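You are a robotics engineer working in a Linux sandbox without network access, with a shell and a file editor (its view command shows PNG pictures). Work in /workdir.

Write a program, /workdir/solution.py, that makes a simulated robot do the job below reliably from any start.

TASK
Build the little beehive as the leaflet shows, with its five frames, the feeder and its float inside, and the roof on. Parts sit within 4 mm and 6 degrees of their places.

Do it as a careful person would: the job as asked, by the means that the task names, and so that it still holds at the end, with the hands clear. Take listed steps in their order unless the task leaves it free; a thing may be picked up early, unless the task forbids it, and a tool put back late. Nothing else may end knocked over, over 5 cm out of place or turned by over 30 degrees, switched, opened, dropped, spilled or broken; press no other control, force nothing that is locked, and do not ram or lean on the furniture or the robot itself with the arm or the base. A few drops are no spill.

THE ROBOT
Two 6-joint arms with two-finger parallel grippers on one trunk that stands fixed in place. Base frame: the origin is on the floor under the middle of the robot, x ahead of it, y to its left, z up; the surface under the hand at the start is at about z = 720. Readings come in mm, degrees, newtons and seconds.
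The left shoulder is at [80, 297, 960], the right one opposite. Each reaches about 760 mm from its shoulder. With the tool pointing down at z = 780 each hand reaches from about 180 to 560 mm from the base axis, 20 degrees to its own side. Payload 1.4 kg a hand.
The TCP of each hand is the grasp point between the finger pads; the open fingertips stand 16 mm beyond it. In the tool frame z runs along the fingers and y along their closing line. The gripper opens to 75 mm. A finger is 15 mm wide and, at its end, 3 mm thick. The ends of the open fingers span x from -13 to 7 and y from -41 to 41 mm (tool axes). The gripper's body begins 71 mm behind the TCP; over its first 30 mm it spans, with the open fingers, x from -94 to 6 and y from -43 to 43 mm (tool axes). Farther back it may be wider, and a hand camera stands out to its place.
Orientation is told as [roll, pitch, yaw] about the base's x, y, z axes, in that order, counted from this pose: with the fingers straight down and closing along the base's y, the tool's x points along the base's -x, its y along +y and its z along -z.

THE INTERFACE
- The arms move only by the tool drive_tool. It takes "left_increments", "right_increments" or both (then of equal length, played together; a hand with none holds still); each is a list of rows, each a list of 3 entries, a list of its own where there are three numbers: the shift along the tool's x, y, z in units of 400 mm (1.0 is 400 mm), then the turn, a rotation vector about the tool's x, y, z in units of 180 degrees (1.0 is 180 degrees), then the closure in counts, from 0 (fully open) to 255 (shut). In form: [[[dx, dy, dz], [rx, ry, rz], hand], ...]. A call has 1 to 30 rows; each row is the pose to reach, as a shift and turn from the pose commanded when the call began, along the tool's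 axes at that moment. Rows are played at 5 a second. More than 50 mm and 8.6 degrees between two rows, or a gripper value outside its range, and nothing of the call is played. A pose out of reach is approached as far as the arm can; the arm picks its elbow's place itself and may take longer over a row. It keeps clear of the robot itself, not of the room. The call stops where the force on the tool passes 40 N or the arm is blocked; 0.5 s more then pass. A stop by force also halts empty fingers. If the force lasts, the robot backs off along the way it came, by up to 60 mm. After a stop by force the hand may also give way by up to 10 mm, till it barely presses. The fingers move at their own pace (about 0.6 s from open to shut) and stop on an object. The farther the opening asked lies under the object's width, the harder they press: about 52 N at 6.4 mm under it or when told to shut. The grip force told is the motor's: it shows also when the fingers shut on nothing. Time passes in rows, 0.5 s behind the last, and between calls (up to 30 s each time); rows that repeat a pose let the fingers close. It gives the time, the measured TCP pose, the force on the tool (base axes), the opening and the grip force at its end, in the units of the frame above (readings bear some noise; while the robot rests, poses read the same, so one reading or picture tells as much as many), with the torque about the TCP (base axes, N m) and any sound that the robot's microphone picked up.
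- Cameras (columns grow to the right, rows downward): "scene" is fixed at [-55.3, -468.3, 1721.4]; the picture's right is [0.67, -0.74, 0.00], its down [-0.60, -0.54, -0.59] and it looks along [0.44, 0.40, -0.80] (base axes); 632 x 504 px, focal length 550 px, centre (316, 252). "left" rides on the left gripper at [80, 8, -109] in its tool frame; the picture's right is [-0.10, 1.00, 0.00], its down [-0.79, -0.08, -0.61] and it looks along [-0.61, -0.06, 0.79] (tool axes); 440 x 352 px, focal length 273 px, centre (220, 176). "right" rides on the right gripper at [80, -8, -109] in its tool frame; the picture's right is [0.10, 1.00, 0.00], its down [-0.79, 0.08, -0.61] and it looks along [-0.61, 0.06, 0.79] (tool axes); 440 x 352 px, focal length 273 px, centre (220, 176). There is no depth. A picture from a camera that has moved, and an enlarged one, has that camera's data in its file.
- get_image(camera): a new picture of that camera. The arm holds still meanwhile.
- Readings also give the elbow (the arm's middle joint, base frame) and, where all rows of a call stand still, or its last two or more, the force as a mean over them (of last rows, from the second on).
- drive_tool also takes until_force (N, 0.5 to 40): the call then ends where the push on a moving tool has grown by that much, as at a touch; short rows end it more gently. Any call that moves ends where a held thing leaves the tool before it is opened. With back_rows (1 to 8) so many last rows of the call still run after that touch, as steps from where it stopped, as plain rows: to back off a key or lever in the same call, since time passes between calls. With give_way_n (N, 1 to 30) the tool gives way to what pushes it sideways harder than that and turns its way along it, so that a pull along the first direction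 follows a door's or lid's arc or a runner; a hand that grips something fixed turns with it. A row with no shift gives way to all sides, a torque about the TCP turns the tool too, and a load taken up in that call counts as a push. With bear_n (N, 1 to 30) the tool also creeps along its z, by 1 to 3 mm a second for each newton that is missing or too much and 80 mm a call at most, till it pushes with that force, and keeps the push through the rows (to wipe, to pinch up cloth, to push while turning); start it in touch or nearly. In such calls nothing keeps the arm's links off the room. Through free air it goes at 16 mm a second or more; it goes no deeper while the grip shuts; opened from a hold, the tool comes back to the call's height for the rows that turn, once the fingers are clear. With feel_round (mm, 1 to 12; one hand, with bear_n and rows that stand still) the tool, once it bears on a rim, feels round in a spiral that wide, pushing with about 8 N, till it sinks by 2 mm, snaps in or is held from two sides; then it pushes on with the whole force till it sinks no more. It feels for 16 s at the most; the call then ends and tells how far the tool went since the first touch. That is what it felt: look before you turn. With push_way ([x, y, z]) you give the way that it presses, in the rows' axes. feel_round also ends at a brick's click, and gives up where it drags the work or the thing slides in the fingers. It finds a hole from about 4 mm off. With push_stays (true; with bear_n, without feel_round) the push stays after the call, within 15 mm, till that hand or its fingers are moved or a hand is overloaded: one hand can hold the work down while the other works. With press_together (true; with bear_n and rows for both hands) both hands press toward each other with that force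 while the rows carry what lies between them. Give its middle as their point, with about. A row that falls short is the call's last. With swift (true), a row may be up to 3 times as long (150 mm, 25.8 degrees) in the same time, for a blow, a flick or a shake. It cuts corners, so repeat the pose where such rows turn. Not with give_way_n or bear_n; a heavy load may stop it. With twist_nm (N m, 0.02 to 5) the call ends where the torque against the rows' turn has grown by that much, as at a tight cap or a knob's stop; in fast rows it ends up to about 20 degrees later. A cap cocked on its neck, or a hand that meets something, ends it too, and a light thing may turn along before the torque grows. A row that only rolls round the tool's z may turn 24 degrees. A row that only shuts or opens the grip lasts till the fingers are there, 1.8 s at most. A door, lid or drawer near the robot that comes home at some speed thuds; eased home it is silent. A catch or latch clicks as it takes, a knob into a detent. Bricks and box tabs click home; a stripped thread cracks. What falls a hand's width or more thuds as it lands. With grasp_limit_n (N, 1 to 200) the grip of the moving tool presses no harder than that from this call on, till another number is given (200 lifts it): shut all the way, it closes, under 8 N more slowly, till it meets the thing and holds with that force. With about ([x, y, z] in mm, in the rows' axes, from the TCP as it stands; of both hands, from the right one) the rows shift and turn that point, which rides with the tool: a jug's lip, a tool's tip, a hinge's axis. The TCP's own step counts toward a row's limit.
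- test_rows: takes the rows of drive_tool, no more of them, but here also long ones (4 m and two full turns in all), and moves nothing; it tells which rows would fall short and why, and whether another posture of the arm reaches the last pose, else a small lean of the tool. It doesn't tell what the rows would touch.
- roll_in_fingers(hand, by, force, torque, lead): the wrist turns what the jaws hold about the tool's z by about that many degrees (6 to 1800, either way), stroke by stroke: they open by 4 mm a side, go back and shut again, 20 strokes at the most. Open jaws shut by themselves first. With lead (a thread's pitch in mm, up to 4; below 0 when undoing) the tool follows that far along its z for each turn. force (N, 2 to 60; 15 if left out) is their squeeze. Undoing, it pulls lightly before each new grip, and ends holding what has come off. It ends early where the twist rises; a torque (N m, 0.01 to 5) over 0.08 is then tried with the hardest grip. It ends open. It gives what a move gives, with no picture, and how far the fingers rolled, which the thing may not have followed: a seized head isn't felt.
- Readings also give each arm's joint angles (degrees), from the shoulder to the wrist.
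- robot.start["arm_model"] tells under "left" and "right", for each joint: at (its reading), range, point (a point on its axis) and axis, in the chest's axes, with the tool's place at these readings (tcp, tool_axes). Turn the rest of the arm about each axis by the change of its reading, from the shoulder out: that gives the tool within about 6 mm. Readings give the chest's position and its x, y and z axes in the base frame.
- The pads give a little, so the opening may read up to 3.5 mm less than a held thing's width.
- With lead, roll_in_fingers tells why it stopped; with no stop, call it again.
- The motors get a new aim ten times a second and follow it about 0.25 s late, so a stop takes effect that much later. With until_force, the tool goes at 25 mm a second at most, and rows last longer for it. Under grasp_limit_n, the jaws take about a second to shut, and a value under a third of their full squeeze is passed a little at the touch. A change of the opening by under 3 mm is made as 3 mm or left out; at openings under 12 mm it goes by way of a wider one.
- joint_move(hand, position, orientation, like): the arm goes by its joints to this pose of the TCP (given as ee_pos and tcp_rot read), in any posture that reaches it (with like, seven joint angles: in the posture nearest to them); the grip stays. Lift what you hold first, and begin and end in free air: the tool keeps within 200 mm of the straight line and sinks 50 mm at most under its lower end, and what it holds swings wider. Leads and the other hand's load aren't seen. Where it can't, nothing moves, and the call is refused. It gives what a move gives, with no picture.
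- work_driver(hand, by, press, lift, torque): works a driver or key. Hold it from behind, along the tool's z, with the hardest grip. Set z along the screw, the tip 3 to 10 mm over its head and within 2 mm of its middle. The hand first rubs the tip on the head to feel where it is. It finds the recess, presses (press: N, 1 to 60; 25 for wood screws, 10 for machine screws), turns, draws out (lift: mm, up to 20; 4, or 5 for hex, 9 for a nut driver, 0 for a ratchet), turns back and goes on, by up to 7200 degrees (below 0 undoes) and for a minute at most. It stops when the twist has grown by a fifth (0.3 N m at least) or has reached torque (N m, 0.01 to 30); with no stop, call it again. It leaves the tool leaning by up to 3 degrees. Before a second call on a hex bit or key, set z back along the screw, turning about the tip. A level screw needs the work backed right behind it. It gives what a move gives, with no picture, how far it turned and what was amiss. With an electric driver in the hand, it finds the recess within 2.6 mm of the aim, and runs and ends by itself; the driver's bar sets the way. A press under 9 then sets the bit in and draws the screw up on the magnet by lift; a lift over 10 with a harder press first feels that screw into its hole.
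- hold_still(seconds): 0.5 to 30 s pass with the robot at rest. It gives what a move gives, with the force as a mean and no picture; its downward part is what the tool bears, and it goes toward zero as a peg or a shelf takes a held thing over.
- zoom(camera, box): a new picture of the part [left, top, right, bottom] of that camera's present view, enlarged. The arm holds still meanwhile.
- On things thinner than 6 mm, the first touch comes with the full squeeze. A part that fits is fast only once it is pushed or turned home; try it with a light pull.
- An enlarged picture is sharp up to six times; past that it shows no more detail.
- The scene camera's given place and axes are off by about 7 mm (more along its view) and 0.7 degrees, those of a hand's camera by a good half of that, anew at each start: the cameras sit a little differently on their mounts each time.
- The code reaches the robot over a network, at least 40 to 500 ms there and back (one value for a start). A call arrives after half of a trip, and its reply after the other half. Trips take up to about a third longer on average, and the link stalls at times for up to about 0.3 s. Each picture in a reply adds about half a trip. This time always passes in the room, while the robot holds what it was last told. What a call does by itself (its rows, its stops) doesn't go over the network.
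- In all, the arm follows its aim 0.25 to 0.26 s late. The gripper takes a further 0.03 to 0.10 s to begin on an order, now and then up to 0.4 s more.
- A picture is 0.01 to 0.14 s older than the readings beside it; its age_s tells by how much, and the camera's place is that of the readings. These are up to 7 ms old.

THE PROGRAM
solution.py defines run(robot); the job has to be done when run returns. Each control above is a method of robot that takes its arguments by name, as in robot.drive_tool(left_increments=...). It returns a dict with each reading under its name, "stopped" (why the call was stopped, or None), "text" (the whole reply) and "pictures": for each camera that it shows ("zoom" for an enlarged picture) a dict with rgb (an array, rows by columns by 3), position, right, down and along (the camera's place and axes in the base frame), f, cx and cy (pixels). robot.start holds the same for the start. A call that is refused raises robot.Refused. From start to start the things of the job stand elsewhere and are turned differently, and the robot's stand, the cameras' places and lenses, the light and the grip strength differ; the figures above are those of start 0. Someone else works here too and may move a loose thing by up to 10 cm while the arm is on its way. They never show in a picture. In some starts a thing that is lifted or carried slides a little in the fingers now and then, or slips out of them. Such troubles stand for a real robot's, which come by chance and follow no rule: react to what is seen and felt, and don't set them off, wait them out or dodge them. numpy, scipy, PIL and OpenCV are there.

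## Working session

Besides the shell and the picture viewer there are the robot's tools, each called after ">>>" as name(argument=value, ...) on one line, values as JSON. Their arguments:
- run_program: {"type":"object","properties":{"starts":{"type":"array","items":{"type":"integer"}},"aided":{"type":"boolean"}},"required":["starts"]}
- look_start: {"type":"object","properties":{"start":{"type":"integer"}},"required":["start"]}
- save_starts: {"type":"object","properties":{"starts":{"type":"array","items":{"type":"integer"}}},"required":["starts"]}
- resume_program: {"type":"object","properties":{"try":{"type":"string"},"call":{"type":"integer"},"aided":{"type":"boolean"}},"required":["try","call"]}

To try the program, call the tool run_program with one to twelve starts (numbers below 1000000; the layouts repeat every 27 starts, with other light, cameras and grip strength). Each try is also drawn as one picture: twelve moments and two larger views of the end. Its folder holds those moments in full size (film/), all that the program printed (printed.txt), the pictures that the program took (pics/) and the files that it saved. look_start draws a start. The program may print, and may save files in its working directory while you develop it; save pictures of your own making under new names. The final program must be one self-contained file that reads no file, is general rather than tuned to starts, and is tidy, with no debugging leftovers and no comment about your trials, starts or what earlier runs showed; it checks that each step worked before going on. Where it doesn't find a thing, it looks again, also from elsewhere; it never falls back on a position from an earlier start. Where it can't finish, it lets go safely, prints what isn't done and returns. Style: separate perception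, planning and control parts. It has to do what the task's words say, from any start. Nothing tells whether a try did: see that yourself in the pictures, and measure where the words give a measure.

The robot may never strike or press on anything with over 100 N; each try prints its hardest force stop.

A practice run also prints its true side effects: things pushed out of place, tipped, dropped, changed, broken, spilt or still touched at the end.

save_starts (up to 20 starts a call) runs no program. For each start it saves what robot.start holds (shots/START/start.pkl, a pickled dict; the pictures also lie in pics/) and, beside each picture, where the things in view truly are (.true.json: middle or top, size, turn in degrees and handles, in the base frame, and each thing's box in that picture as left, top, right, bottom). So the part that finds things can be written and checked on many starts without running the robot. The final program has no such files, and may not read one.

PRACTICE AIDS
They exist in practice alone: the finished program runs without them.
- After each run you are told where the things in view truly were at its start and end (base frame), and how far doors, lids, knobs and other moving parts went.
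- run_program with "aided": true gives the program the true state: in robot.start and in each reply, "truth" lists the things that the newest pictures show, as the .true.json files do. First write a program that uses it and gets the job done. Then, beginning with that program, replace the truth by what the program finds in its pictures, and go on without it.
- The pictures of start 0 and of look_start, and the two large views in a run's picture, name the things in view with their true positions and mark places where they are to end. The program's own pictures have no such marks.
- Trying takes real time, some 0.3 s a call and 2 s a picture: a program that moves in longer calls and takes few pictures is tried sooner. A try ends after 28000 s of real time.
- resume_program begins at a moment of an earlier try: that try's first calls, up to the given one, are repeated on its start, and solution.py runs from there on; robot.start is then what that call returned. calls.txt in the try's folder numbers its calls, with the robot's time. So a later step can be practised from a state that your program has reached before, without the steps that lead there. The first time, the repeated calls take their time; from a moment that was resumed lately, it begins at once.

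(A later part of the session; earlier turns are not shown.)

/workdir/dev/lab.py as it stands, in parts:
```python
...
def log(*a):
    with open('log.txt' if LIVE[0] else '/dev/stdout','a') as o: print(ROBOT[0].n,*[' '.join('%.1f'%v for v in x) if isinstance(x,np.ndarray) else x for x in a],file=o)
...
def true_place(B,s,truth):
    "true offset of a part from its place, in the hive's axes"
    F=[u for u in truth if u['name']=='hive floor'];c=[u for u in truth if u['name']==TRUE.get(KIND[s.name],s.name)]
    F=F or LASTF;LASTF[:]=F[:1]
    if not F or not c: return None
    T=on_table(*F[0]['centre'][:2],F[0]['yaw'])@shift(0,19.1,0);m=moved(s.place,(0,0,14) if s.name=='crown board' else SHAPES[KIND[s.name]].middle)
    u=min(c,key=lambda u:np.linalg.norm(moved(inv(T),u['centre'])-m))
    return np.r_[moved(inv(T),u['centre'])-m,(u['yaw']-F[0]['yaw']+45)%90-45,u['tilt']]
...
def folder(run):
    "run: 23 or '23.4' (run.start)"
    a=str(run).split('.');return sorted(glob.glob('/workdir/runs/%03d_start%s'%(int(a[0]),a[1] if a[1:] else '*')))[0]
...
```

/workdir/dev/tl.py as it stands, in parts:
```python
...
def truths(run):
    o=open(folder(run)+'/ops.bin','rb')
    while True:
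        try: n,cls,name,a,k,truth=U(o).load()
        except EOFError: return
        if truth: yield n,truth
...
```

```bash
cd /workdir; cat dev/lab.py; cat dev/t24.py; cat dev/fin.py
```

```text
"harness for experiments: logs calls, saves overlays, checkpoints, records belief operations for offline replay"
from dbg import *
import builtins,time,os,traceback,io
def log(*a):
    with open('log.txt' if LIVE[0] else '/dev/stdout','a') as o: print(ROBOT[0].n,*[' '.join('%.1f'%v for v in x) if isinstance(x,np.ndarray) else x for x in a],file=o)
builtins.log=log;builtins.tw=tw
from mc_build import *
import mc_build,mb_handle,sys
sys.modules['mb_build']=mc_build
mc_build.print=mb_handle.print=lambda *a:(log('PRINT',*a),LIVE[0] and builtins.print(ROBOT[0].n,*a))
READS=('head pan','joints allow','_mean force','stops so far','joints al','_ee_pos','_tcp_rot','_force:','_ft_torque','_grip_width','_joint','_elbow','time:','chest','truth')
class Logged:
    def __init__(s,robot): s.r=robot;s.n=0;s.start=robot.start;s.Refused=robot.Refused;s.truth=[];s.pics=0
    def __getattr__(s,k):
        f=getattr(s.r,k)
        def g(**a):
            s.n+=1;s.last=r=f(**a)
            if k=='drive_tool':
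                s.truth=[];side='left' if 'left_increments' in a else 'right';extra=[l for l in r['text'].split('\n') if not any(w in l[:26] for w in READS) and l!=r['stopped']]
                with open('looks.txt','a') as o: print(s.n,'drive',side,len(a[side+'_increments']),r[side+'_ee_pos'],r[side+'_force'],r[side+'_grip_width'],r['stopped'] or '',extra,file=o)
                if r['stopped'] or extra: log('!!',(r['stopped'] or '')[:110],extra)
            else: s.truth+=r.get('truth') or []
            return r
        return g
ROBOT=[None];DEPTH=[0];LIVE=[True]
class Names(pickle.Pickler):
    def persistent_id(s,o):
        if isinstance(o,Node): return ('node',o.name)
        if isinstance(o,ArmModel): return ('arm',o.name)
        if isinstance(o,Picture): return ('pic',o.camera.name,cv2.imencode('.png',np.ascontiguousarray(o.rgb),[cv2.IMWRITE_PNG_COMPRESSION,1])[1].tobytes(),o.focal,tuple(o.centre),tuple(o.table_colour))
TRUE={'floor':'hive floor','end wall':'hive end wall','back wall':'hive back wall','front wall':'hive front wall','runner':'notched runner','frame':'comb frame','feeder':'syrup feeder','float':'feeder float','cork':'feed hole cork','roof':'hive roof'}
def true_error(belief,thing,truth):
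    "estimated minus true place of the thing's middle in the hive, in the thing's axes"
    F=[u for u in truth if u['name']=='hive floor'];c=[np.array(u['centre']) for u in truth if u['name']==TRUE.get(KIND[thing.name],thing.name)]
    if not F or not c: return None
    fl=belief.things['floor'];T=on_table(*F[0]['centre'][:2],F[0]['yaw'])@shift(0,19.1,0);L=inv(fl.pose)@thing.pose
    e=min((moved(L,thing.shape.middle)-moved(inv(T),p) for p in c),key=np.linalg.norm)
    return e@L[:3,:3] if np.linalg.norm(e)<25 else None
LASTF=[]
def true_place(B,s,truth):
    "true offset of a part from its place, in the hive's axes"
    F=[u for u in truth if u['name']=='hive floor'];c=[u for u in truth if u['name']==TRUE.get(KIND[s.name],s.name)]
    F=F or LASTF;LASTF[:]=F[:1]
    if not F or not c: return None
    T=on_table(*F[0]['centre'][:2],F[0]['yaw'])@shift(0,19.1,0);m=moved(s.place,(0,0,14) if s.name=='crown board' else SHAPES[KIND[s.name]].middle)
    u=min(c,key=lambda u:np.linalg.norm(moved(inv(T),u['centre'])-m))
    return np.r_[moved(inv(T),u['centre'])-m,(u['yaw']-F[0]['yaw']+45)%90-45,u['tilt']]
def pictures_seen(eyes,sight):
    n=ROBOT[0].n;os.makedirs('ov',exist_ok=True)
    f=sight
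    for k,P in enumerate(f.pictures):
        m=n-len(f.pictures)+1+k
        cv2.imwrite(f'ov/{m:04d}.jpg',overlay(f,P,1.5 if P.size[0]<500 else 1.0444)[...,::-1],[cv2.IMWRITE_JPEG_QUALITY,90])
        with open('looks.txt','a') as o: print(m,P.camera.name,round(P.focal),' '.join(f'{t.name}:{q/c:.2f}/{c:.0f}' for t,q,c in zip(f.things,f.found[k],f.count[k]) if c>5),file=o)
def recorded(cls,name):
    f=getattr(cls,name)
    def g(self,*a,**k):
        top=LIVE[0] and ROBOT[0] and not DEPTH[0]
        if top:
            with open('ops.bin','ab') as o: Names(o).dump((ROBOT[0].n,cls.__name__,name,a,k,ROBOT[0].truth if name in('explain','choose') else None))
        DEPTH[0]+=1
        try: r=f(self,*a,**k)
        finally: DEPTH[0]-=1
        if top and name=='explain' and OVERLAYS[0]: pictures_seen(self,r)
        if top and name=='choose' and OVERLAYS[0]: s=self.belief.snapshot();pictures_seen(self,Fit(self.belief,a[0]));self.belief.restore(s)
        return r
    setattr(cls,name,g)
OVERLAYS=[True]
for n in 'put lose loosen attach observe arm_moved reverse'.split(): recorded(Belief,n)
for n in 'explain find loosen settle_front choose measure_platform'.split(): recorded(Eyes,n)
def blame(b,sp,tool,full=False):
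    pts=sp.points(tool);name=lambda f:next((t.name for t in b.things.values() if t.shape is f[0] and np.allclose(t.pose,f[1])),{id(POSTS):'posts',id(BACKDROP):'backdrop',id(TABLE_TOP[0]):'table'}.get(id(f[0]),'arm'))
    r,f=min(((clearance(pts,[f],30),f) for f in sp.fixed+sp.other_arm),key=lambda x:x[0]);k=f[0].distance(moved(inv(f[1]),pts)).argmin()
    return name(f)+('/hand' if k<len(sp.bare_hand) else '/load' if k<len(sp.hand) else '/link')+(' %.1f at %s'%(r,moved(inv(tool),pts[k]).round()) if full else '')
def start_no(): return int(os.getcwd().split('start')[-1].split('_')[0])
def wire(B,r):
    for o in (B.eyes,*B.hands.values()): o.robot=r
def save(B,name):
    r=ROBOT[0];wire(B,None);pickle.dump((r.n,B),open(f'cp{r.n}.pkl','wb'));wire(B,r);log('==',name,'t=%.0f'%(time.time()-T0[0]))
def folder(run):
    "run: 23 or '23.4' (run.start)"
    a=str(run).split('.');return sorted(glob.glob('/workdir/runs/%03d_start%s'%(int(a[0]),a[1] if a[1:] else '*')))[0]
def checkpoint(run,call):
    n,B=pickle.load(open(folder(run)+'/cp%d.pkl'%call,'rb'))
    for t in B.belief.things.values(): t.shape=PLATFORM if t.name=='platform' else SHAPES[KIND.get(t.name,t.name)]
    return B
def load(robot,path):
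    B=checkpoint(*path);r=ROBOT[0]=Logged(robot);r.n=path[1];wire(B,r);T0[0]=time.time()
    return B
T0=[time.time()]
def begin(robot,resume=None):
    if resume: return load(robot,resume)
    B=Builder(Logged(robot));ROBOT[0]=B.eyes.robot;save(B,'start');B.scout.survey()
    L=true_layout(start_no())
    log('survey',' '.join('%s %.0f/%.0f;'%(n,gap(L[n],B.belief.things[n].pose)[0],(yaw_of(inv(L[n])@B.belief.things[n].pose)+(90 if n!='floor' else 180))%(180 if n!='floor' else 360)-(90 if n!='floor' else 180)) for n in L))
    return B
def main(robot,resume=None,until=None):
    B=begin(robot,resume)
    for k,s in enumerate(ORDER):
        again=s in ORDER[:k]
        if resume and s.name in B.placed and not again: continue
        if not again: save(B,s.name)
        if s.name==until: break
        try: B.do(s)
        except Exception as e:
            log(traceback.format_exc());print(ROBOT[0].n,'FAILED',s.name,repr(e));save(B,'failed')
            for c in ('scene','left','right'): B.eyes.explain([B.eyes.take(c)])
            return
        if not again: log('TRUE',s.name,true_place(B,s,ROBOT[0].truth))
    B.leave()
    print('done')
    return B
from lab import *
for st in sys.argv[2:]:
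    d=folder(sys.argv[1]+'.'+st);out={}
    for n in sorted(int(f.split('cp')[-1][:-4]) for f in glob.glob(d+'/cp*.pkl'))[5:]:
        B=checkpoint(sys.argv[1]+'.'+st,n)
        for k in ('back wall','front wall','runner 1','runner 2','feeder','float'):
            if k in B.placed: t=B.things[k];out.setdefault(k,[]).append((moved(inv(B.floor.pose),t.middle)-moved(STEP[k].place,t.shape.middle))[0])
    print(st,' | '.join(k[0]+k[-1]+' '+' '.join('%.1f'%v for v in (o if k=='back wall' else o[:1]+o[-1:])) for k,o in out.items()))
"fin.py RUN [starts]: last true offsets (hive axes x,y,z) of the parts from their places; worst first"
from tl import *
def final(run):
    last={};F=None
    for n,truth in truths(run):
        Fs=[u for u in truth if u['name']=='hive floor']
        if not Fs: continue
        for s in STEPS:
            v=true_place(None,s,truth)
            if v is not None and np.linalg.norm(v[:3])<12: last[s.name]=v
    return last
if __name__=='__main__':
    A={}
    for d in sorted(glob.glob('/workdir/runs/%03d_*'%int(sys.argv[1]))):
        st=d.split('start')[-1]
        if sys.argv[2:] and st not in sys.argv[2:]: continue
        L=final(sys.argv[1]+'.'+st)
        for k,v in L.items(): A.setdefault(KIND[k],[]).append(v)
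        w=sorted(L,key=lambda k:-np.linalg.norm(L[k][:3]))
        print(st,len(L),*['%s %.1f(%.0f %.0f %.0f)'%(k[:7],np.linalg.norm(L[k][:3]),*L[k][:3]) for k in w[:4]],*['%s y%.0f t%.0f'%(k,*v[3:]) for k,v in L.items() if (abs(v[3])>2.5 and k!='cork') or v[4]>2.5])
    print(*['%s %s/%s;'%(k,np.mean(v,0)[:3].round(1),np.std(v,0)[:3].round(1)) for k,v in A.items()])
```

```bash
cd /workdir; grep -n "cork" runs/031_start62/log.txt | head -30; cat dev/t23.py; cd dev; OMP_NUM_THREADS=1 python3 t23.py 2>&1 | tail -30
```

```text
55:83 site 2 399.0 47.2 -100.2 ['cork']
56:83 aside cork left 699 213.0 -150.0
62:90 reach cork -2.1 0.4 -0.8 0.0 -0.2 -0.0
64:92 reach cork -0.5 0.1 -0.3 -0.0 -0.1 -0.2
67:94 PRINT the fingers didn't shut on the cork
69:95 site 2 399.0 47.1 -100.2 ['cork']
70:95 aside cork left 39 213.0 0.0
74:100 reach cork -0.7 -0.4 -0.3 0.3 0.0 -0.1
77:102 PRINT the fingers didn't shut on the cork
79:103 site 2 399.0 47.1 -100.2 ['cork']
80:103 aside cork left 9 213.0 -125.0
84:108 reach cork -0.2 0.9 -0.1 -0.1 -0.0 0.2
87:110 PRINT the fingers didn't shut on the cork
89:111 site 2 399.0 47.1 -100.2 ['cork']
90:111 aside cork left 63 213.0 0.0
92:113 NOTE seek cork
93:113 PRINT the cork has been moved
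627:754 == cork t=1547
628:754 plan cork left 90
634:761 reach cork 0.8 -0.8 -1.8 0.1 -0.1 -0.1
636:763 reach cork 0.3 -0.6 1.2 -0.0 -0.0 -0.1
654:789 choose cork 0.86/26 0.84/26
656:789 TRUE cork None
import glob,re
for d in sorted(glob.glob('/workdir/runs/0[23]*')):
    try: L=open(d+'/log.txt').read().split('\n');K=[l for l in open(d+'/looks.txt') if ' drive ' in l]
    except: continue
    for i,l in enumerate(K):
        if 'left the tool' in l:
            n=int(l.split()[0]);part=[x for x in L if x.startswith('%d PRINT'%n)];ref=[x for x in L if 'refound' in x and int(x.split()[0])>n][:1]
            print(d[14:],n,(part or [''])[0].split('the ')[1][:14] if part else '', 'thud' if 'thud' in l else '', (ref or [''])[0].split('refound')[-1][:60])
024_start10 237   
024_start12 517   
027_start10 267 front wall has   front wall wall rack -15.8 53.6 22.5 -0.2 8.8 -0.0
027_start10 697 float has slip thud  float None 331.9 -209.2 722.3 -2.2 -1.3 67.7
028_start12 326 runner 2 has s   runner 2 runner rack 1.0 33.1 6.2 -0.6 -1.2 -0.1
028_start27 216 back wall has    back wall wall rack 1.0 -0.1 8.1 -0.2 0.0 -0.1
028_start27 779 roof has slipp   roof None 427.2 -360.0 720.1 -0.1 -0.0 111.5
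028_start29 639 float has slip thud  float None 383.2 -120.3 720.0 -0.0 0.0 91.8
028_start29 705 crown board ha   crown board None 503.5 762.2 716.3 1.4 6.4 155.6
028_start34 356 runner 2 has s   runner 2 runner rack -0.0 32.8 8.1 -7.5 -0.0 -0.1
028_start34 644 float has slip thud  float None 278.9 -303.3 720.3 -1.4 -0.5 72.8
028_start6 313 runner 1 has s   runner 1 runner rack 6.6 -0.0 10.4 -0.4 -4.7 -0.3
031_start54 494 frame 4 has sl   frame 4 frame rack -13.8 -120.2 13.0 -0.1 5.8 -0.4
031_start58 649 crown board ha   crown board None 457.2 723.9 719.9 -0.0 -0.0 159.5
031_start60 596 feeder has sli  
```

```bash
cd /workdir; cat src/m8_site.py; cat dev/fake.py
```

```text
from m7_steps import *

# ======================================================================================
# Planning 3: where the hive should stand. No one site suits both arms for every step,
# so the hive is slid on the bench when the steps to come are easier elsewhere.
# ======================================================================================

OUTLINE = np.array([T[:2, 3] for a, b in itertools.pairwise(
    [(-117, 87), (117, 87), (117, -87), (70, -87), (70, -125), (-70, -125), (-70, -87), (-117, -87), (-117, 87)])
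    for T in between(shift(*a), shift(*b), 10, 1)])
HAND_CORNERS = np.array([(x, y, z) for x, half, z in ((-94, 44, -62), (9, 44, -62), (-94, 44, -105), (9, 44, -105),
                                                       (-150, 36, -130), (-150, 36, -200), (102, 24, -103))
                         for y in (-half, half)], float)


def ground_distance(points, thing):
    """Distance on the table from points to a thing's outline, below zero inside."""
    T, (low, high) = thing.pose, thing.shape.bounds[:, :2]
    local = (points - T[:2, 3]) @ T[:2, :2]
    x, y = np.moveaxis(np.maximum(low - local, local - high), -1, 0)
    return np.hypot(np.maximum(x, 0), np.maximum(y, 0)) + np.minimum(np.maximum(x, y), 0)


def bench_limits(belief):
    """Least and greatest x at which something may stand."""
    x = belief.things["runner rack"].pose[0, 3]
    return max(PLATFORM_FRONT + 10, x + BENCH_FRONT), x + BACKDROP.low[0, 0]


def room_to_ends(belief, outlines):
    """How far outlines stay from the bench's nearer end."""
    y = outlines[..., 1] - belief.things["runner rack"].pose[1, 3]
    return np.minimum(y - BENCH_ENDS[0], BENCH_ENDS[1] - y).min(-1)


def bystanders(belief, but):
    return [thing for thing in belief.known() if thing.parent is None and thing is not but and thing.shape is not PLATFORM]


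class Sites:
    """A grid of poses to which the hive could be slid; the first is where it stands.

    Shunned gives, for each part, the sites at which no way was found for it.
    """

    MARGIN, MOVE_COST, LATER_MOVE_COST, ASIDE_COST = 6.0, 0.7, 2.5, 0.8

    def __init__(self, belief, shunned):
        self.belief, self.shunned = belief, shunned
        floor = belief.things["floor"]
        near, far = bench_limits(belief)
        x, y = floor.pose[:2, 3]
        xs = np.arange(min(np.ceil((near + 60 - x) / 15), 0), max((far - 80 - x) / 15, 0) + 0.1)
        cells = np.array(sorted(itertools.product(xs, range(-32, 33), range(36)), key=any), int)
        poses = on_table(x + 15 * cells[:, 0], y + 10 * cells[:, 1], yaw_of(floor.pose) + 10 * cells[:, 2])
        large = [thing for thing in bystanders(belief, floor) if thing.name not in SMALL]
        roomy = np.min([ground_distance(poses[:, :2, 3], thing) for thing in large], axis=0) > 80
        cells, poses = cells[roomy], poses[roomy]
        outlines = OUTLINE @ poses[:, :2, :2].transpose(0, 2, 1) + poses[:, None, :2, 3]
        rooms = [ground_distance(outlines, thing).min(1) for thing in large]
        rooms += [outlines[..., 0].min(1) - max(PLATFORM_FRONT + 10, near - 30), far - outlines[..., 0].max(1), room_to_ends(belief, outlines)]
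        free = np.all([room >= min(self.MARGIN, room[0]) for room in rooms], axis=0)
        self.cells, self.poses, self.room = cells[free], poses[free], np.min(rooms, axis=0)[free]
        self.small = {thing: ground_distance(outlines[free], thing).min(1) for thing in bystanders(belief, floor) if thing.name in SMALL}

    def _ways(self, staying):
        """Cost of the way to each site past these small things, and each site's forerunner on it."""
        index = {cell: k for k, cell in enumerate(map(tuple, self.cells))
                 if all(self.small[thing][k] >= min(10, self.small[thing][0]) for thing in staying)}
        moves = [move for move in itertools.product((-1, 0, 1), repeat=3) if move > (0, 0, 0)]
        links = [(k, index[cell], np.linalg.norm([15 * dx, 10 * dy, 20 * da])) for (x, y, a), k in index.items()
                 for dx, dy, da in moves for cell in [(x + dx, y + dy, (a + da) % 36)] if cell in index]
        a, b, length = np.array(links + [(0, 0, 0)]).T
        a, b = a.astype(int), b.astype(int)
        tightness = 1 + (np.maximum(22 - np.min([self.room] + [self.small[thing] for thing in staying], axis=0), 0) / 10) ** 2
        graph = sparse.coo_matrix((length * (tightness[a] + tightness[b]) / 2000, (a, b)), (len(self.cells),) * 2)
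        return csgraph.dijkstra(graph, directed=False, indices=0, return_predecessors=True)

    def _leaves_room(self, thing, grips, chosen):
        """For each site and each of the chosen grips: whether the hand gets at the thing past the hive."""
        hand, room = hand_points(grips.opening)[::7], np.ones((len(self.poses), len(chosen)), bool)
        for k, tool in enumerate(thing.pose @ grips.open[chosen]):
            points = np.r_[moved(tool, hand), moved(grips.back(tool, HOVER), hand)]
            points = points[points[:, 2] < TABLE + POST_TOP + (35 if thing.name in ("cork", "roof") else 12), :2]
            near = np.linalg.norm(self.poses[:, :2, 3] - tool[:2, 3], axis=1) < 310
            local = np.abs((points - self.poses[near, None, :2, 3]) @ self.poses[near, :2, :2])
            room[near, k] = ((local[..., 0] > 125) | (local[..., 1] > 95)).all(1)
        return room

    def _ease_of_placing(self, step, side, chosen):
        """For each site and each of the chosen grips: the slack at the part's entry, with the best spin."""
        obstacles = surroundings(self.belief) + TRUNK[:1]
        if step.name == "entrance block":
            obstacles += [(thing.shape, thing.pose) for thing in self.belief.known() if thing.line[-1].name == "frame rack"]
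        best = np.full((len(self.poses), len(chosen)), -np.inf)
        for spin, fitting in zip(step.spins, step.fitting):
            entries, grasps = (self.poses @ step.entry @ spin)[:, None], step.grips.held[chosen]
            slack = np.where(fitting[chosen], slack_at(self.belief.arms[side], entries, grasps, step.stroke), -np.inf)
            site, grip = np.nonzero(slack > np.maximum(best, 0))
            goals = entries[site, 0] @ grasps[grip]
            corners = HAND_CORNERS @ goals[:, :3, :3].transpose(0, 2, 1) + goals[:, None, :3, 3]
            corners[..., :2] += SWAY * entries[site, :, :2, 2]
            for shape, T in obstacles:
                local = moved(inv(T), corners)
                near = np.nonzero(((local > shape.bounds[0] - 12) & (local < shape.bounds[1] + 12)).all(2).any(1))[0]
                hit = near[((local[near, :, None] > shape.low - 12) & (local[near, :, None] < shape.high + 12)).all(3).any((1, 2))]
                slack[site[hit], grip[hit]] = -np.inf
            best = np.maximum(best, slack)
        return best

    def _strains(self, step, gone):
        """How awkward a step is at each site (0 if easy, about 1 if just possible): as its part lies, and if it is set aside now."""
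        belief, thing, grips = self.belief, self.belief.things[step.name], step.grips
        direct, aside, fetchable = np.zeros((3, len(self.poses)))
        for side, free, slack, costs in grasps_at_hand(belief, thing, grips, gone):
            kept = np.argsort(costs - ease(slack))[:50]
            eases = ease(np.minimum(slack[kept], self._ease_of_placing(step, side, free[kept]))) - 0.5 * costs[kept]
            direct = np.maximum(direct, np.where(self._leaves_room(thing, grips, free[kept]), eases, 0).max(1))
        if thing.name in SMALL or (thing.name in ROUGH_GRIPS and direct.max() < 3):
            rough = ROUGH_GRIPS[thing.name]
            for side, free, _, _ in grasps_at_hand(belief, thing, rough, gone):
                plain = np.argsort(grips.costs)[:36]
                aside = np.maximum(aside, (ease(self._ease_of_placing(step, side, plain)) - 0.5 * grips.costs[plain]).max(1))
                fetchable += self._leaves_room(thing, rough, free[::1 + len(free) // 60]).any(1)
        wanted = min(10.0, max(direct.max(), aside.max()))
        direct, aside = (np.where(best > min(3.0, 0.7 * wanted), (np.maximum(wanted - best, 0) / 7) ** 2, 50.0) for best in (direct, aside))
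        shunned = np.zeros(len(self.poses), bool)
        for k, site in enumerate(self.shunned[step.name]):
            shunned |= np.linalg.norm((self.poses - site)[:, :2] @ [[90, 0], [0, 0], [0, 0], [0, 1]], axis=(1, 2)) < 30 + 15 * k
        at_hand = thing in self.small and not shunned[0] and any(grasps_at_hand(belief, thing, ROUGH_GRIPS[thing.name]))
        return np.minimum(direct, aside + self.ASIDE_COST + 50 * (fetchable == 0)) + 50 * shunned, aside + 50 * (not at_hand)

    def choose(self, steps):
        """The poses along which to slide the hive before these steps, and the small things to set aside first."""
        things = [self.belief.things[step.name] for step in steps]
        hive = self.belief.family(self.belief.things["floor"])
        strains = [self._strains(step, hive + things[:k]) for k, step in enumerate(steps)]
        plans = []
        for aside in itertools.chain(*(itertools.combinations(self.small, count) for count in range(len(self.small) + 1))):
            cost, forerunner = self._ways([thing for thing in self.small if thing not in aside])
            later = np.zeros(len(self.poses))
            for thing, strain in zip(things[::-1], strains[::-1]):
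                here = strain[thing in aside] + later
                later = np.minimum(here, (here + 0.5 * cost).min() + self.LATER_MOVE_COST * (4 if thing.name in ("cork", "roof") else 1))
            cost = cost + here + self.MOVE_COST * (cost > 0) + self.ASIDE_COST * len(aside)
            plans.append((cost.min(), cost.argmin(), forerunner, aside))
        _, site, forerunner, aside = min(plans, key=lambda plan: plan[0])
        path = [site]
        while path[0]:
            path.insert(0, forerunner[path[0]])
        return self.poses[path], aside


def plan_slide(belief, path):
    """The hand, the part that it grips, its grips and the grasp (hive axes) that go farthest along the path, and how far."""
    floor = belief.things["floor"]
    family = belief.family(floor)
    posts = [shift(x * END_WALL_X, y * LONG_WALL_Y, POST_TOP - 26) for x in (-1, 1) for y in (-1, 1)]
    handles = [(floor, Grips(21.6, 44, posts, yaws=range(0, 360, 90), leans=(-10, 0, 10, 20, 30)))]
    handles += [(thing, Grips(10, 22, [shift(0, 0, 99)], (0, -30, 30))) for thing in family if "wall" in thing.name]
    handles += [(thing, STEP[thing.name].grips) for thing in family if thing.name == "crown board"]
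    options = []
    for (thing, grips), (side, arm) in itertools.product(handles, belief.arms.items()):
        grasps = inv(floor.pose) @ thing.pose @ grips.held
        slack = np.minimum.accumulate(slack_over(arm, path[:, None] @ grasps, HOVER))
        for grasp, cost, left in zip(grasps, grips.costs, slack.T):
            reach = int((left > 4).sum())
            if reach > 1:
                cost += 12 * (thing.name in ("back wall", "front wall", "crown board"))  # these would shift in their seats
                options.append((3 * reach + ease(left[reach - 1]) - cost, side, thing, grips, grasp, reach))
    for _, side, thing, grips, grasp, reach in sorted(options, key=lambda option: -option[0]):
        if Space(belief, side, grips.opening).alone().room(floor.pose @ grasp, 3) > 1.5:
            space = Space(belief, side, grips.opening, ignore=family).alone()
            if all(space.room(T @ grasp, 12) > 10 for T in path[1:reach]):
                return side, thing, grips, grasp, reach
    return None


def spots_aside(belief, step, path):
    """Free poses on the bench for a part, clear of the hive's path, and their costs: least where its step is easiest."""
    thing, grips = belief.things[step.name], step.grips
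    near, far = bench_limits(belief)
    x, y, yaw = (g.ravel() for g in np.meshgrid(np.arange(near + 40, far, 25), np.arange(-800, 801, 25), np.arange(0, 180, 45)))
    poses = on_table(x, y, yaw + yaw_of(thing.pose))
    outline = SKIN[thing.shape][::7, :2] @ poses[:, :2, :2].transpose(0, 2, 1) + poses[:, None, :2, 3]
    others = [other for other in bystanders(belief, thing) if other.name != "floor"]
    room = np.min([ground_distance(outline, other).min(1) for other in others] + [room_to_ends(belief, outline)], axis=0)
    off_path = np.linalg.norm(poses[:, None, :2, 3] - path[:, :2, 3], axis=2) - np.linalg.norm(OUTLINE, axis=1).max() - thing.shape.bounds[1, 0]
    free = (room > 20) & (off_path.min(1) > 15) & (outline[..., 0].min(1) > near + 20) & (outline[..., 0].max(1) < far + 60)
    poses, room, off_site = poses[free], room[free], off_path[free, -1]
    merit = np.zeros(len(poses))
    for arm in belief.arms.values():
        placing = np.where(step.fitting, slack_at(arm, (path[-1] @ step.entry @ step.spins)[:, None], grips.held, step.stroke), 0).max(0)
        picking = slack_over(arm, poses[:, None] @ grips.held, HOVER)
        merit = np.maximum(merit, ease(np.minimum(picking, np.maximum(placing, 3))).max(1) / 12 + 0.5 * (picking > 8).mean(1))
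    x, way = poses[:, 0, 3], np.linalg.norm(poses[:, :2, 3] - thing.pose[:2, 3], axis=1)
    merit += (np.minimum(room, 120) + np.minimum(off_site, 110) + np.minimum(far - x, 140)) / 150 + np.minimum(x, 290) / 100
    costs = 25 * (way / 700 + 0.3 * (way < 40) - merit)
    best = np.argsort(costs)[:600]
    return poses[best], costs[best]
"fake.py 'seeds': whole job on a kinematic robot with perfect sight; seeds <14 are real layouts, others mixed at random"
from lab import *
import m5_search,m9_hand
LAY={0:(475,370,(484,187,179),(434,-365,111),(557,755,158),(309,352,83),(348,-11,87),(317,80)),
1:(525,220,(493,47,-81),(501,-523,0),(494,624,47),(337,242,118),(354,-188,128),(379,-272)),
2:(475,370,(422,183,97),(467,-373,83),(513,765,152),(291,600,76),(291,-266,68),(279,21)),
3:(425,320,(405,141,170),(469,-437,159),(574,742,25),(230,274,112),(276,-260,18),(224,-64)),
4:(425,320,(440,144,-95),(507,-397,149),(474,719,162),(240,375,27),(282,-68,34),(243,-163)),
5:(375,170,(312,15,-86),(446,-585,10),(442,559,63),(193,360,149),(247,-288,90),(489,-77)),
7:(475,170,(466,-29,178),(459,-542,93),(500,566,128),(296,374,107),(285,4,83),(375,-320)),
8:(375,220,(419,46,-100),(261,-518,100),(373,632,35),(186,230,114),(215,-296,151),(189,-32)),
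10:(525,220,(539,45,-83),(533,-466,173),(456,598,8),(321,324,87),(335,-220,65),(343,103)),
11:(475,270,(470,98,-95),(393,-457,67),(458,654,38),(276,157,50),(378,-124,101),(311,-133)),
12:(425,320,(377,170,-18),(428,-424,152),(415,719,64),(255,539,88),(319,-147,-1),(294,-18)),
13:(375,320,(372,140,-88),(400,-424,116),(331,718,96),(205,145,99),(262,-97,132),(232,-186))}
def lay_out(b,seed):
    rng=np.random.default_rng(seed);K=list(LAY)
    X,Y=LAY[seed][:2] if seed in LAY else (rng.choice([375,375,425,475,525]),rng.choice([170,220,270,320,370]))
    put=lambda n,*p:b.put(b.things[n],None,on_table(*p),spread(.1,.1))
    put('runner rack',X,Y);put('wall rack',X,Y+83.1);put('frame rack',X+30,Y-342.3)
    for j,n in enumerate(LOOSE):
        for _ in range(999):
            if seed in LAY: put(n,*LAY[seed][2+j]);break
            L=LAY[rng.choice(K)];p=L[2+j];b.things[n].lost=True;O=bystanders(b,None);s=(6,6) if n=='floor' else (10,40)
            put(n,p[0]-L[0]+X+rng.normal()*s[0],p[1]-L[1]+Y+rng.normal()*s[1],p[2]+rng.normal()*3+180*rng.integers(2) if n=='floor' else rng.uniform(0,180))
            P=moved(b.things[n].pose,SKIN[b.things[n].shape])[:,:2]
            if min(ground_distance(P,o).min() for o in O)>(3 if n=='floor' else 20) and b.things[n].middle[0]>max(182,X-206) and P[:,0].min()>X-245 and (n=='floor' or min(np.linalg.norm(b.things[n].middle[:2]-SHOULDER[k][:2]) for k in SIDES)<685): break
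    return X,Y
class FakeFit:
    pictures=[None]
    def denies(s,t): return False
    def shows(s,t): return True
    def seen(s,t): return .9,99
class Fake:
    class Refused(Exception): pass
    def __init__(s,start): s.start=start;s.n=0;s.cmd={k:tool_reading(start,k) for k in SIDES};s.open={k:75. for k in SIDES};s.truth=[];s.hits={}
    def drive_tool(s,**a):
        s.n+=1;side='left' if 'left_increments' in a else 'right';rows=a[side+'_increments'];c0=last=s.cmd[side];b=s.B.belief;arm=b.arms[side];h=s.B.hands[side];old=arm.reading
        assert 1<=len(rows)<=30
        for r in rows:
            T=c0@step(np.r_[np.array(r[0])*400,np.array(r[1])*np.pi]);d,an=gap(last,T);assert d<50 and an<8.6,(d,an);last=T
            if d>1:
                arm.reading=T;arm.refresh();sp=h.space();sl=slack(joint_angles(side,T))
                if sl<-.5: s.hit('limit',sl)
                if clearance(moved(T,sp.bare_hand),TRUNK,5)<0: s.hit('body',clearance(moved(T,sp.bare_hand),TRUNK,5))
                if clearance(sp.points(arm.pose),sp.other_arm,50)<47: s.hit('ARM',clearance(sp.points(arm.pose),sp.other_arm,50)-47)
                if h.load is not None and h.load.corners[:,2].min()<TABLE+3 and room_to_ends(b,h.load.corners)<5: s.hit('END',room_to_ends(b,h.load.corners))
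                if not(h.closure==255 and h.load is None):
                    v=sp.room(arm.pose,1) if h.load is None else min(clearance(sp.points(arm.pose),sp.fixed[1:],1)+(0 if d>15 else 30),clearance(sp.points(arm.pose),sp.other_arm,1))
                    if v<-2.5: s.hit(blame(b,sp,arm.pose),v)
        s.cmd[side]=arm.reading=last;arm.refresh();want=75*(1-rows[-1][2]/255)
        if h.load is not None and want<1: want=s.open[side]
        elif want<1:
            K=b.known();w=s.open[side]/2;sh=[(t.shape,t.pose) for t in K];P=[[moved(arm.pose,(x,g*w,z)) for x in(-5,0,5) for z in(2,8,12,15)] for g in(-1,1)]
            want=max(0,2*w-sum(min(cast(sh,p,-g*arm.pose[None,:3,1])[0][0] for p in Q) for g,Q in zip((-1,1),P))-.8)
            if want>2 and s.plan_w: want=s.plan_w-.8
        arm.reading=old;arm.refresh();s.open[side]=want
        R=(last@inv(DOWN))[:3,:3];rpy=np.array([np.arctan2(R[2,1],R[2,2]),-np.arcsin(R[2,0]),np.arctan2(R[1,0],R[0,0])])/DEG
        return {side+'_ee_pos':last[:3,3],side+'_tcp_rot':rpy,side+'_grip_width':want,'stopped':None,'text':''}
    def hit(s,k,v):
        if k=='backdrop/load' and s.step in('roof','crown board') and v>-25: return
        if s.step.startswith('runner') and 'wall/hand' in k and v>-3.6: return
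        key=(k,s.step,*[f.name for f in traceback.extract_stack() if 'src' in f.filename][-5:-2]);s.hits[key]=min(s.hits.get(key,0),round(float(v)))
def choose(s,p,t,g): s.belief.put(t,*g[0]);return True,True
Eyes.take=lambda *a,**k:None;Eyes.explain=lambda *a,**k:FakeFit();Eyes.choose=choose
_grasp=Handler.grasp
def grasp(s,hand,thing,tool,grips): hand.robot.plan_w=grips.width;_grasp(s,hand,thing,tool,grips);hand.robot.plan_w=0
Handler.grasp=grasp
def setup(seed):
    LIVE[0]=False;st=list(LAY)[seed%len(LAY)] if seed not in LAY else seed
    r=ROBOT[0]=Fake(pickle.load(open(f'/workdir/shots/{st}/start.pkl','rb')));B=r.B=Builder(r);r.plan_w=0;r.step=''
    fs=sorted(glob.glob('/workdir/runs/02[34]_start%d/cp*.pkl'%st),key=lambda f:int(f.split('cp')[-1][:-4]));old=pickle.load(open(fs[1],'rb'))[1].belief
    for k in SIDES:
        a=B.belief.arms[k];a.errors=old.arms[k].errors;a.base.local=old.arms[k].base.local;r.cmd[k]=a.reading=B.hands[k].command=a.command_for(PARKED[k]);a.refresh()
    return B,r,lay_out(B.belief,seed)
def job(seed,verbose=False):
    B,r,XY=setup(seed);out=[];t0=time.time();b=B.belief
    def lg(*a):
        if verbose and a[0] not in('reach','align','pushed','down','in hand','placed'): log(*a)
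        if a[0] in('PRINT','aside') or a[0]=='site' and a[1]>1: out.append('%s[%s]'%(r.step[:7],' '.join(str(x.round().astype(int)) if isinstance(x,np.ndarray) else str(x) for x in a[a[0]=='PRINT':] if x is not None and not isinstance(x,list))))
    builtins.log=lg;mc_build.print=mb_handle.print=lambda *a:lg('PRINT',*a);ok='ok'
    for s in STEPS:
        r.step=s.name
        try: B.do(s)
        except Trouble as e: wire(B,None);pickle.dump(B,open(f'/tmp/fail{seed}.pkl','wb'));ok='FAIL %s %s'%(s.name,np.r_[b.things[s.name].pose[:2,3],yaw_of(b.things[s.name].pose)].round());break
    out=[o for k,o in enumerate(out) if o not in out[:k]]
    print(seed,ok,'%d,%d'%XY,'%.0fs'%(time.time()-t0),r.n,*(out if ok!='ok' or verbose or r.hits or 'all' in sys.argv else [o for o in out if 'site' not in o and 'aside ' not in o]),r.hits or '',flush=True)
    return B
if __name__=='__main__':
    for seed in eval(sys.argv[1]): job(seed,'v' in sys.argv)
```

```bash
cd /workdir/dev; OMP_NUM_THREADS=1 python3 fin.py 31 2>&1 | tail -14; OMP_NUM_THREADS=1 python3 t24.py 31 54 56 57 58 59 61 62 63 64 66 67 2>&1 | tail -14
```

```text
54 15 crown b 3.0(-1 3 0) runner  2.4(-2 2 0) frame 1 2.3(-1 2 0) entranc 2.0(-1 2 0)
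56 16 float 3.2(-1 -3 1) end wal 2.1(0 -2 -0) frame 5 2.0(-1 -2 0) back wa 2.0(-2 -1 -0)
57 15 float 3.9(-4 -0 1) frame 2 2.7(-2 1 1) frame 4 2.7(-2 -1 1) frame 5 2.5(-2 -1 1) runner 2 y0 t5
58 16 frame 4 2.9(2 2 1) frame 3 2.8(1 2 1) frame 5 2.6(1 2 1) end wal 2.5(0 2 -0) runner 2 y0 t4
59 15 feeder 2.7(-2 -1 0) runner  2.5(-3 0 0) float 2.2(-2 -0 1) front w 2.0(-2 0 -0)
60 12 runner  2.3(-2 -1 0) back wa 2.3(-2 -1 -0) frame 4 2.2(-2 -0 1) frame 3 2.1(-2 0 1) runner 2 y0 t5
61 15 back wa 2.5(-2 -1 -0) frame 5 2.4(-2 -0 0) float 2.4(-2 1 1) frame 1 2.3(-2 0 0) runner 2 y0 t4
62 15 end wal 2.5(-0 2 -0) back wa 2.3(2 -0 -0) float 2.0(2 0 1) frame 3 2.0(2 1 0) runner 2 y0 t6
63 15 float 2.4(1 2 1) crown b 2.0(0 -2 0) frame 1 2.0(1 1 0) frame 2 1.8(2 0 0) runner 2 y0 t5
64 15 feeder 3.0(-3 -1 1) runner  3.0(-2 -2 0) frame 3 2.9(-2 -1 1) frame 1 2.8(-2 0 1) runner 1 y0 t6
66 16 frame 3 2.0(2 -1 0) end wal 1.7(1 2 -0) runner  1.7(1 -1 0) end wal 1.5(1 1 -0)
67 17 end wal 2.1(-1 2 -0) float 2.1(-2 0 1) feeder 1.8(-1 1 0) entranc 1.8(0 2 0)
end wall [-0.   0.4 -0.2]/[0.6 1.1 0. ]; back wall [-0.6 -0.6 -0.2]/[1.5 0.6 0. ]; front wall [-0.4  0.3 -0.2]/[1.1 0.5 0. ]; entrance block [-0.2  1.1  0.3]/[0.7 0.5 0. ]; runner [-0.5  0.   0.1]/[1.4 0.9 0. ]; frame [-0.4  0.3  0.7]/[1.3 1.  0.5]; feeder [-0.7  0.2  0.4]/[1.5 1.  0.4]; float [-0.7  0.1  0.6]/[1.8 1.2 0. ]; crown board [-0.4  0.1  0.3]/[0.7 1.2 0. ]; cork [-0.1  0.5  0.5]/[0.3 0.8 0. ]; roof [0.2 1.1 0.5]/[0. 0. 0.];
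54 bl -0.1 -0.2 0.0 0.2 -0.1 -0.2 -0.1 -0.0 -0.2 -0.1 -0.1 -0.1 -0.1 | fl -0.3 -1.4 | r1 -0.1 -0.2 | r2 -1.1 -1.3 | fr -0.8 -0.1 | ft 2.0 2.4
56 bl -0.2 -1.6 -1.8 -1.7 -2.1 -2.1 -2.0 -1.8 -1.9 -1.8 -1.7 -2.1 -2.1 | fl 0.9 1.3 | r1 -2.6 -2.3 | r2 4.0 1.1 | fr -0.7 -0.6 | ft -0.2 -0.4
57 bl -0.6 -0.6 -0.7 -0.6 -0.7 -0.6 -0.7 -0.7 -0.6 -0.6 -0.5 -0.5 -0.5 | fl -0.8 -0.7 | r1 -0.9 -0.8 | r2 -0.9 -1.3 | fr -1.1 -1.2 | ft -3.3 -3.3
58 bl 0.2 0.4 0.5 0.5 0.3 0.0 0.5 0.5 0.8 0.6 0.5 0.7 0.7 | fl 0.5 -0.4 | r1 1.2 1.5 | r2 0.9 -0.4 | fr 0.6 -0.3 | ft 1.6 1.1
59 bl -0.1 -0.3 -0.9 -1.3 -1.5 -1.5 -1.3 -1.4 -1.4 -1.2 -1.2 -1.5 -1.5 | fl -0.8 -1.2 | r1 -1.4 -1.0 | r2 -1.2 -1.7 | fr -1.6 -1.6 | ft -1.3 -1.3
61 bl -0.8 -1.2 -1.3 -1.4 -1.7 -1.6 -1.5 -1.5 -1.3 -1.5 -1.4 -1.7 -1.7 | fl -0.2 -0.9 | r1 -1.2 -1.5 | r2 -0.9 -1.2 | fr -1.9 -1.8 | ft -0.4 -0.4
62 bl 0.6 2.6 1.0 1.4 1.5 1.6 1.6 1.6 1.8 1.7 1.6 1.5 1.6 | fl 0.1 -0.4 | r1 1.9 1.6 | r2 1.0 -0.2 | fr 1.2 1.0 | ft 2.9 2.9
63 bl 0.4 0.6 0.7 0.6 0.8 0.7 0.6 0.7 0.8 0.7 0.8 0.7 0.7 | fl 0.8 1.7 | r1 1.0 0.9 | r2 0.7 1.7 | fr 0.6 0.3 | ft 0.5 0.1
64 bl -2.0 -1.9 -1.9 -1.8 -2.0 -2.1 -1.9 -2.0 -1.9 -2.0 -1.9 -1.8 -1.8 | fl -0.1 -0.4 | r1 -1.6 -2.1 | r2 -0.6 -0.9 | fr -1.7 -1.7 | ft -1.0 -1.0
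66 bl 0.8 0.8 0.8 0.8 0.6 0.4 0.7 0.9 1.0 1.1 1.0 0.8 0.8 | fl 0.1 0.4 | r1 1.5 1.2 | r2 -0.2 0.6 | fr 0.8 0.9 | ft 0.2 0.2
67 bl 0.4 0.6 0.5 0.6 0.4 0.4 0.3 0.4 0.9 0.8 0.7 0.7 0.7 | fl -0.3 -0.0 | r1 0.4 0.6 | r2 -0.5 -0.2 | fr -0.5 -0.4 | ft -1.7 -1.7
```

```bash
cd /workdir/dev; cat tl.py; cat > t25.py <<'E'
"t25.py RUN starts: true tilt of the runners in the hive over time"
from tl import *
for st in sys.argv[2:]:
    out={}
    for n,truth in truths(sys.argv[1]+'.'+st):
        if not [u for u in truth if u['name']=='hive floor']: continue
        for k in ('runner 1','runner 2'):
            v=true_place(None,STEP[k],truth)
            if v is not None and np.linalg.norm(v[:3])<8: out.setdefault(k,[]).append((n,v[4]))
    L=open(folder(sys.argv[1]+'.'+st)+'/log.txt').read().split('\n')
    print(st,[l.split()[0] for l in L if '== frame' in l or '== feeder' in l or '== crown' in l])
    for k,o in out.items():
        o=[x for i,x in enumerate(o) if i==0 or i==len(o)-1 or x[1]!=o[i-1][1]]
        print('  ',k,' '.join('%d:%.0f'%x for x in o))
E
OMP_NUM_THREADS=1 python3 t25.py 31 57 58 61 62 63 64
```

```text
"tl.py RUN word [first last] [base]: true poses (hive axes) of things whose name has the word, when they change"
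from lab import *
class U(pickle.Unpickler):
    def persistent_load(s,p): return None
def truths(run):
    o=open(folder(run)+'/ops.bin','rb')
    while True:
        try: n,cls,name,a,k,truth=U(o).load()
        except EOFError: return
        if truth: yield n,truth
if __name__=='__main__':
  for run in sys.argv[1].split(','):
    lim=[int(x) for x in sys.argv[3:] if x.isdigit()] or [0,10**9];last=[];F=None;out=[];base='base' in sys.argv
    for n,truth in truths(run):
        F=([u for u in truth if u['name']=='hive floor'] or [F])[0]
        if not lim[0]<=n<=lim[1] or F is None: continue
        T=np.eye(4) if base else on_table(*F['centre'][:2],F['yaw'])@shift(0,19.1,0)
        for u in truth:
            p=moved(inv(T),u['centre'])
            if sys.argv[2] in u['name'] and (base or np.abs(p[:2]).max()<200):
                v=np.r_[p,(u['yaw']-(0 if base else F['yaw'])+90)%180-90,u['tilt']];near=[k for k,w in enumerate(last) if np.linalg.norm(w[:3]-p)<12]
                if near and np.abs(last[near[0]]-v).max()<1.6: continue
                if near: last[near[0]]=v
                else: last.append(v)
                out.append('%d:(%.0f %.0f %.0f y%.0f t%.0f)'%(n,*v))
    print(run,*out)
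57 ['416', '459', '496', '530', '575', '612', '679']
   runner 1 368:0 376:6 416:0 525:1 530:0 607:1 612:0 653:1 658:0 800:1
   runner 2 396:3 408:0 416:6 496:5 525:6 530:5 607:4 732:5 759:4 800:5
58 ['371', '414', '451', '492', '533', '572', '636']
   runner 1 322:0 446:1 451:0 492:2 525:4 528:1 533:4 567:0 777:0
   runner 2 363:0 409:5 446:6 451:4 487:6 492:2 525:0 528:5 533:0 567:5 572:3 734:4 777:4
61 ['413', '462', '509', '549', '599', '639', '706']
   runner 1 345:2 357:0 413:6 509:3 544:5 549:4 594:5 599:0 634:3 639:0 669:5 674:0 827:0
   runner 2 396:3 405:0 504:1 509:0 544:1 549:0 594:1 599:4 634:2 639:4 669:1 674:4 827:4
62 ['433', '473', '515', '555', '592', '629', '714']
   runner 1 397:0 405:6 433:0 652:1 655:0 837:0
   runner 2 425:0 433:6 507:5 510:6 515:5 550:6 555:5 587:6 837:6
63 ['362', '401', '448', '492', '540', '580', '643']
   runner 1 325:0 362:6 393:0 764:0
   runner 2 354:1 357:0 396:5 443:6 448:5 487:6 643:5 764:5
64 ['417', '483', '530', '571', '621', '667', '736']
   runner 1 371:0 417:6 530:5 563:6 845:6
   runner 2 409:0 478:1 483:0 525:1 530:0 616:1 621:0 799:1 845:0
```

```bash
cd /workdir/dev; cat > t26.py <<'E'
"t26.py: histogram of true runner tilts in the hive, and the last ones"
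from tl import *
import collections
H=collections.Counter();shown=False
for d in sorted(glob.glob('/workdir/runs/02[4-8]*')+glob.glob('/workdir/runs/03*')):
    run='%d.%s'%(int(d[14:17]),d.split('start')[-1]);last={}
    if not os.path.exists(d+'/ops.bin'): continue
    for n,truth in truths(run):
        if not [u for u in truth if u['name']=='hive floor']: continue
        if not shown and n>600: print([u for u in truth if 'runner' in u['name']][:1]);shown=True
        for k in ('runner 1','runner 2'):
            v=true_place(None,STEP[k],truth)
            if v is not None and np.linalg.norm(v[:3])<5: H[v[4]]+=1;last[k]=(n,v[4],v[1])
    print(run,*['%d:t%.0f y%.1f'%x for x in last.values()],end=' | ')
print(sorted(H.items()))
E
OMP_NUM_THREADS=1 python3 t26.py; grep -h -A14 "== runner" ../runs/031_start57/log.txt | head -60
```

```text
24.10 | [{'name': 'notched runner', 'centre': [309.0, 88.0, 828.0], 'size': [180.0, 4.0, 30.0], 'yaw': -105.0, 'tilt': 0, 'foot_top_z': [813.0, 843.0]}]
24.11 680:t0 y0.1 680:t0 y0.3 | 24.12 520:t0 y-0.7 520:t5 y1.1 | 24.13 | 24.2 715:t0 y0.6 715:t0 y1.2 | 24.5 | 24.7 694:t5 y-1.2 694:t0 y0.0 | 24.8 | 27.10 | 27.3 | 28.12 836:t1 y-1.3 836:t0 y0.2 | 28.13 | 28.27 825:t0 y-0.0 825:t6 y2.2 | 28.28 747:t0 y-1.4 747:t0 y0.1 | 28.29 836:t0 y-0.4 836:t0 y0.7 | 28.34 784:t0 y-0.6 784:t0 y0.1 | 28.38 733:t0 y-0.3 733:t3 y1.1 | 28.4 737:t0 y-1.1 737:t6 y1.0 | 28.5 1273:t0 y-0.5 1273:t0 y-0.4 | 28.6 737:t0 y-0.4 737:t4 y1.0 | 28.8 850:t6 y-1.2 850:t0 y0.6 | 28.9 762:t0 y-0.9 762:t2 y1.0 | 30.5 809:t4 y-0.8 809:t0 y0.5 | 31.54 807:t0 y0.3 807:t2 y1.8 | 31.56 820:t0 y-1.0 820:t0 y0.4 | 31.57 800:t1 y-1.0 800:t5 y0.9 | 31.58 777:t0 y-0.1 777:t4 y1.1 | 31.59 795:t0 y0.2 795:t0 y0.1 | 31.60 614:t0 y-0.5 614:t5 y1.1 | 31.61 827:t0 y-0.5 827:t4 y1.0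 | 31.62 837:t0 y-0.0 837:t6 y1.7 | 31.63 764:t0 y-0.8 764:t5 y1.0 | 31.64 845:t6 y-1.6 845:t0 y0.1 | 31.66 740:t2 y-1.1 698:t0 y0.1 | 31.67 722:t2 y-1.6 722:t0 y-0.4 | [(np.float64(0.0), 3676), (np.float64(1.0), 358), (np.float64(2.0), 371), (np.float64(3.0), 338), (np.float64(4.0), 409), (np.float64(5.0), 349), (np.float64(6.0), 1346)]
347 == runner 1 t=690
347 plan runner 1 left 4
348 watch right 0.74 best 0.60 scene 0.60
354 reach runner 1 0.1 0.9 1.1 -0.1 -0.0 0.2
357 in hand 2.5 0.5 -0.0 1.3 -0.0 0.3 0.0
365 align -0.5 -0.6 1.1 0.2 0.2 -0.0 0.14
368 pushed -0.1 -0.1 2.6 0.0 -0.3 0.3
371 down -0.1 -0.2 -0.2 -0.1 -0.0 0.3
376 choose runner 1 0.83/321 0.84/330
376 placed 0.9 0.6 -0.3 -4.2 -0.0 0.0
376 TRUE runner 1 -0.6 -1.5 0.1 0.0 6.0
376 == runner 2 t=734
376 plan runner 2 left 5
376 watch right 0.48 best 0.39 scene 4.04
382 reach runner 2 0.0 -0.5 -1.1 -0.1 -0.0 0.0
385 in hand 2.2 0.6 -0.3 -0.6 0.1 -0.0 -0.1
393 align 0.8 -0.2 0.1 -0.1 -0.0 0.1 0.14
396 pushed 0.8 -0.5 4.0 -0.2 -2.7 -0.0
399 align 1.3 0.1 0.2 0.1 -0.5 0.3 0.13
402 align 0.7 0.6 0.1 0.3 -0.1 0.4 0.12
405 align 0.4 0.1 0.4 -0.1 0.1 0.0 0.12
408 pushed 0.5 -0.3 2.4 -0.1 0.1 0.1
411 down 0.4 -0.2 -0.5 -0.2 0.1 0.0
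416 choose runner 2 0.80/244 0.81/238
416 placed 0.9 -0.6 -0.4 4.0 0.0 -0.1
416 TRUE runner 2 -2.0 0.9 0.1 0.0 6.0
```

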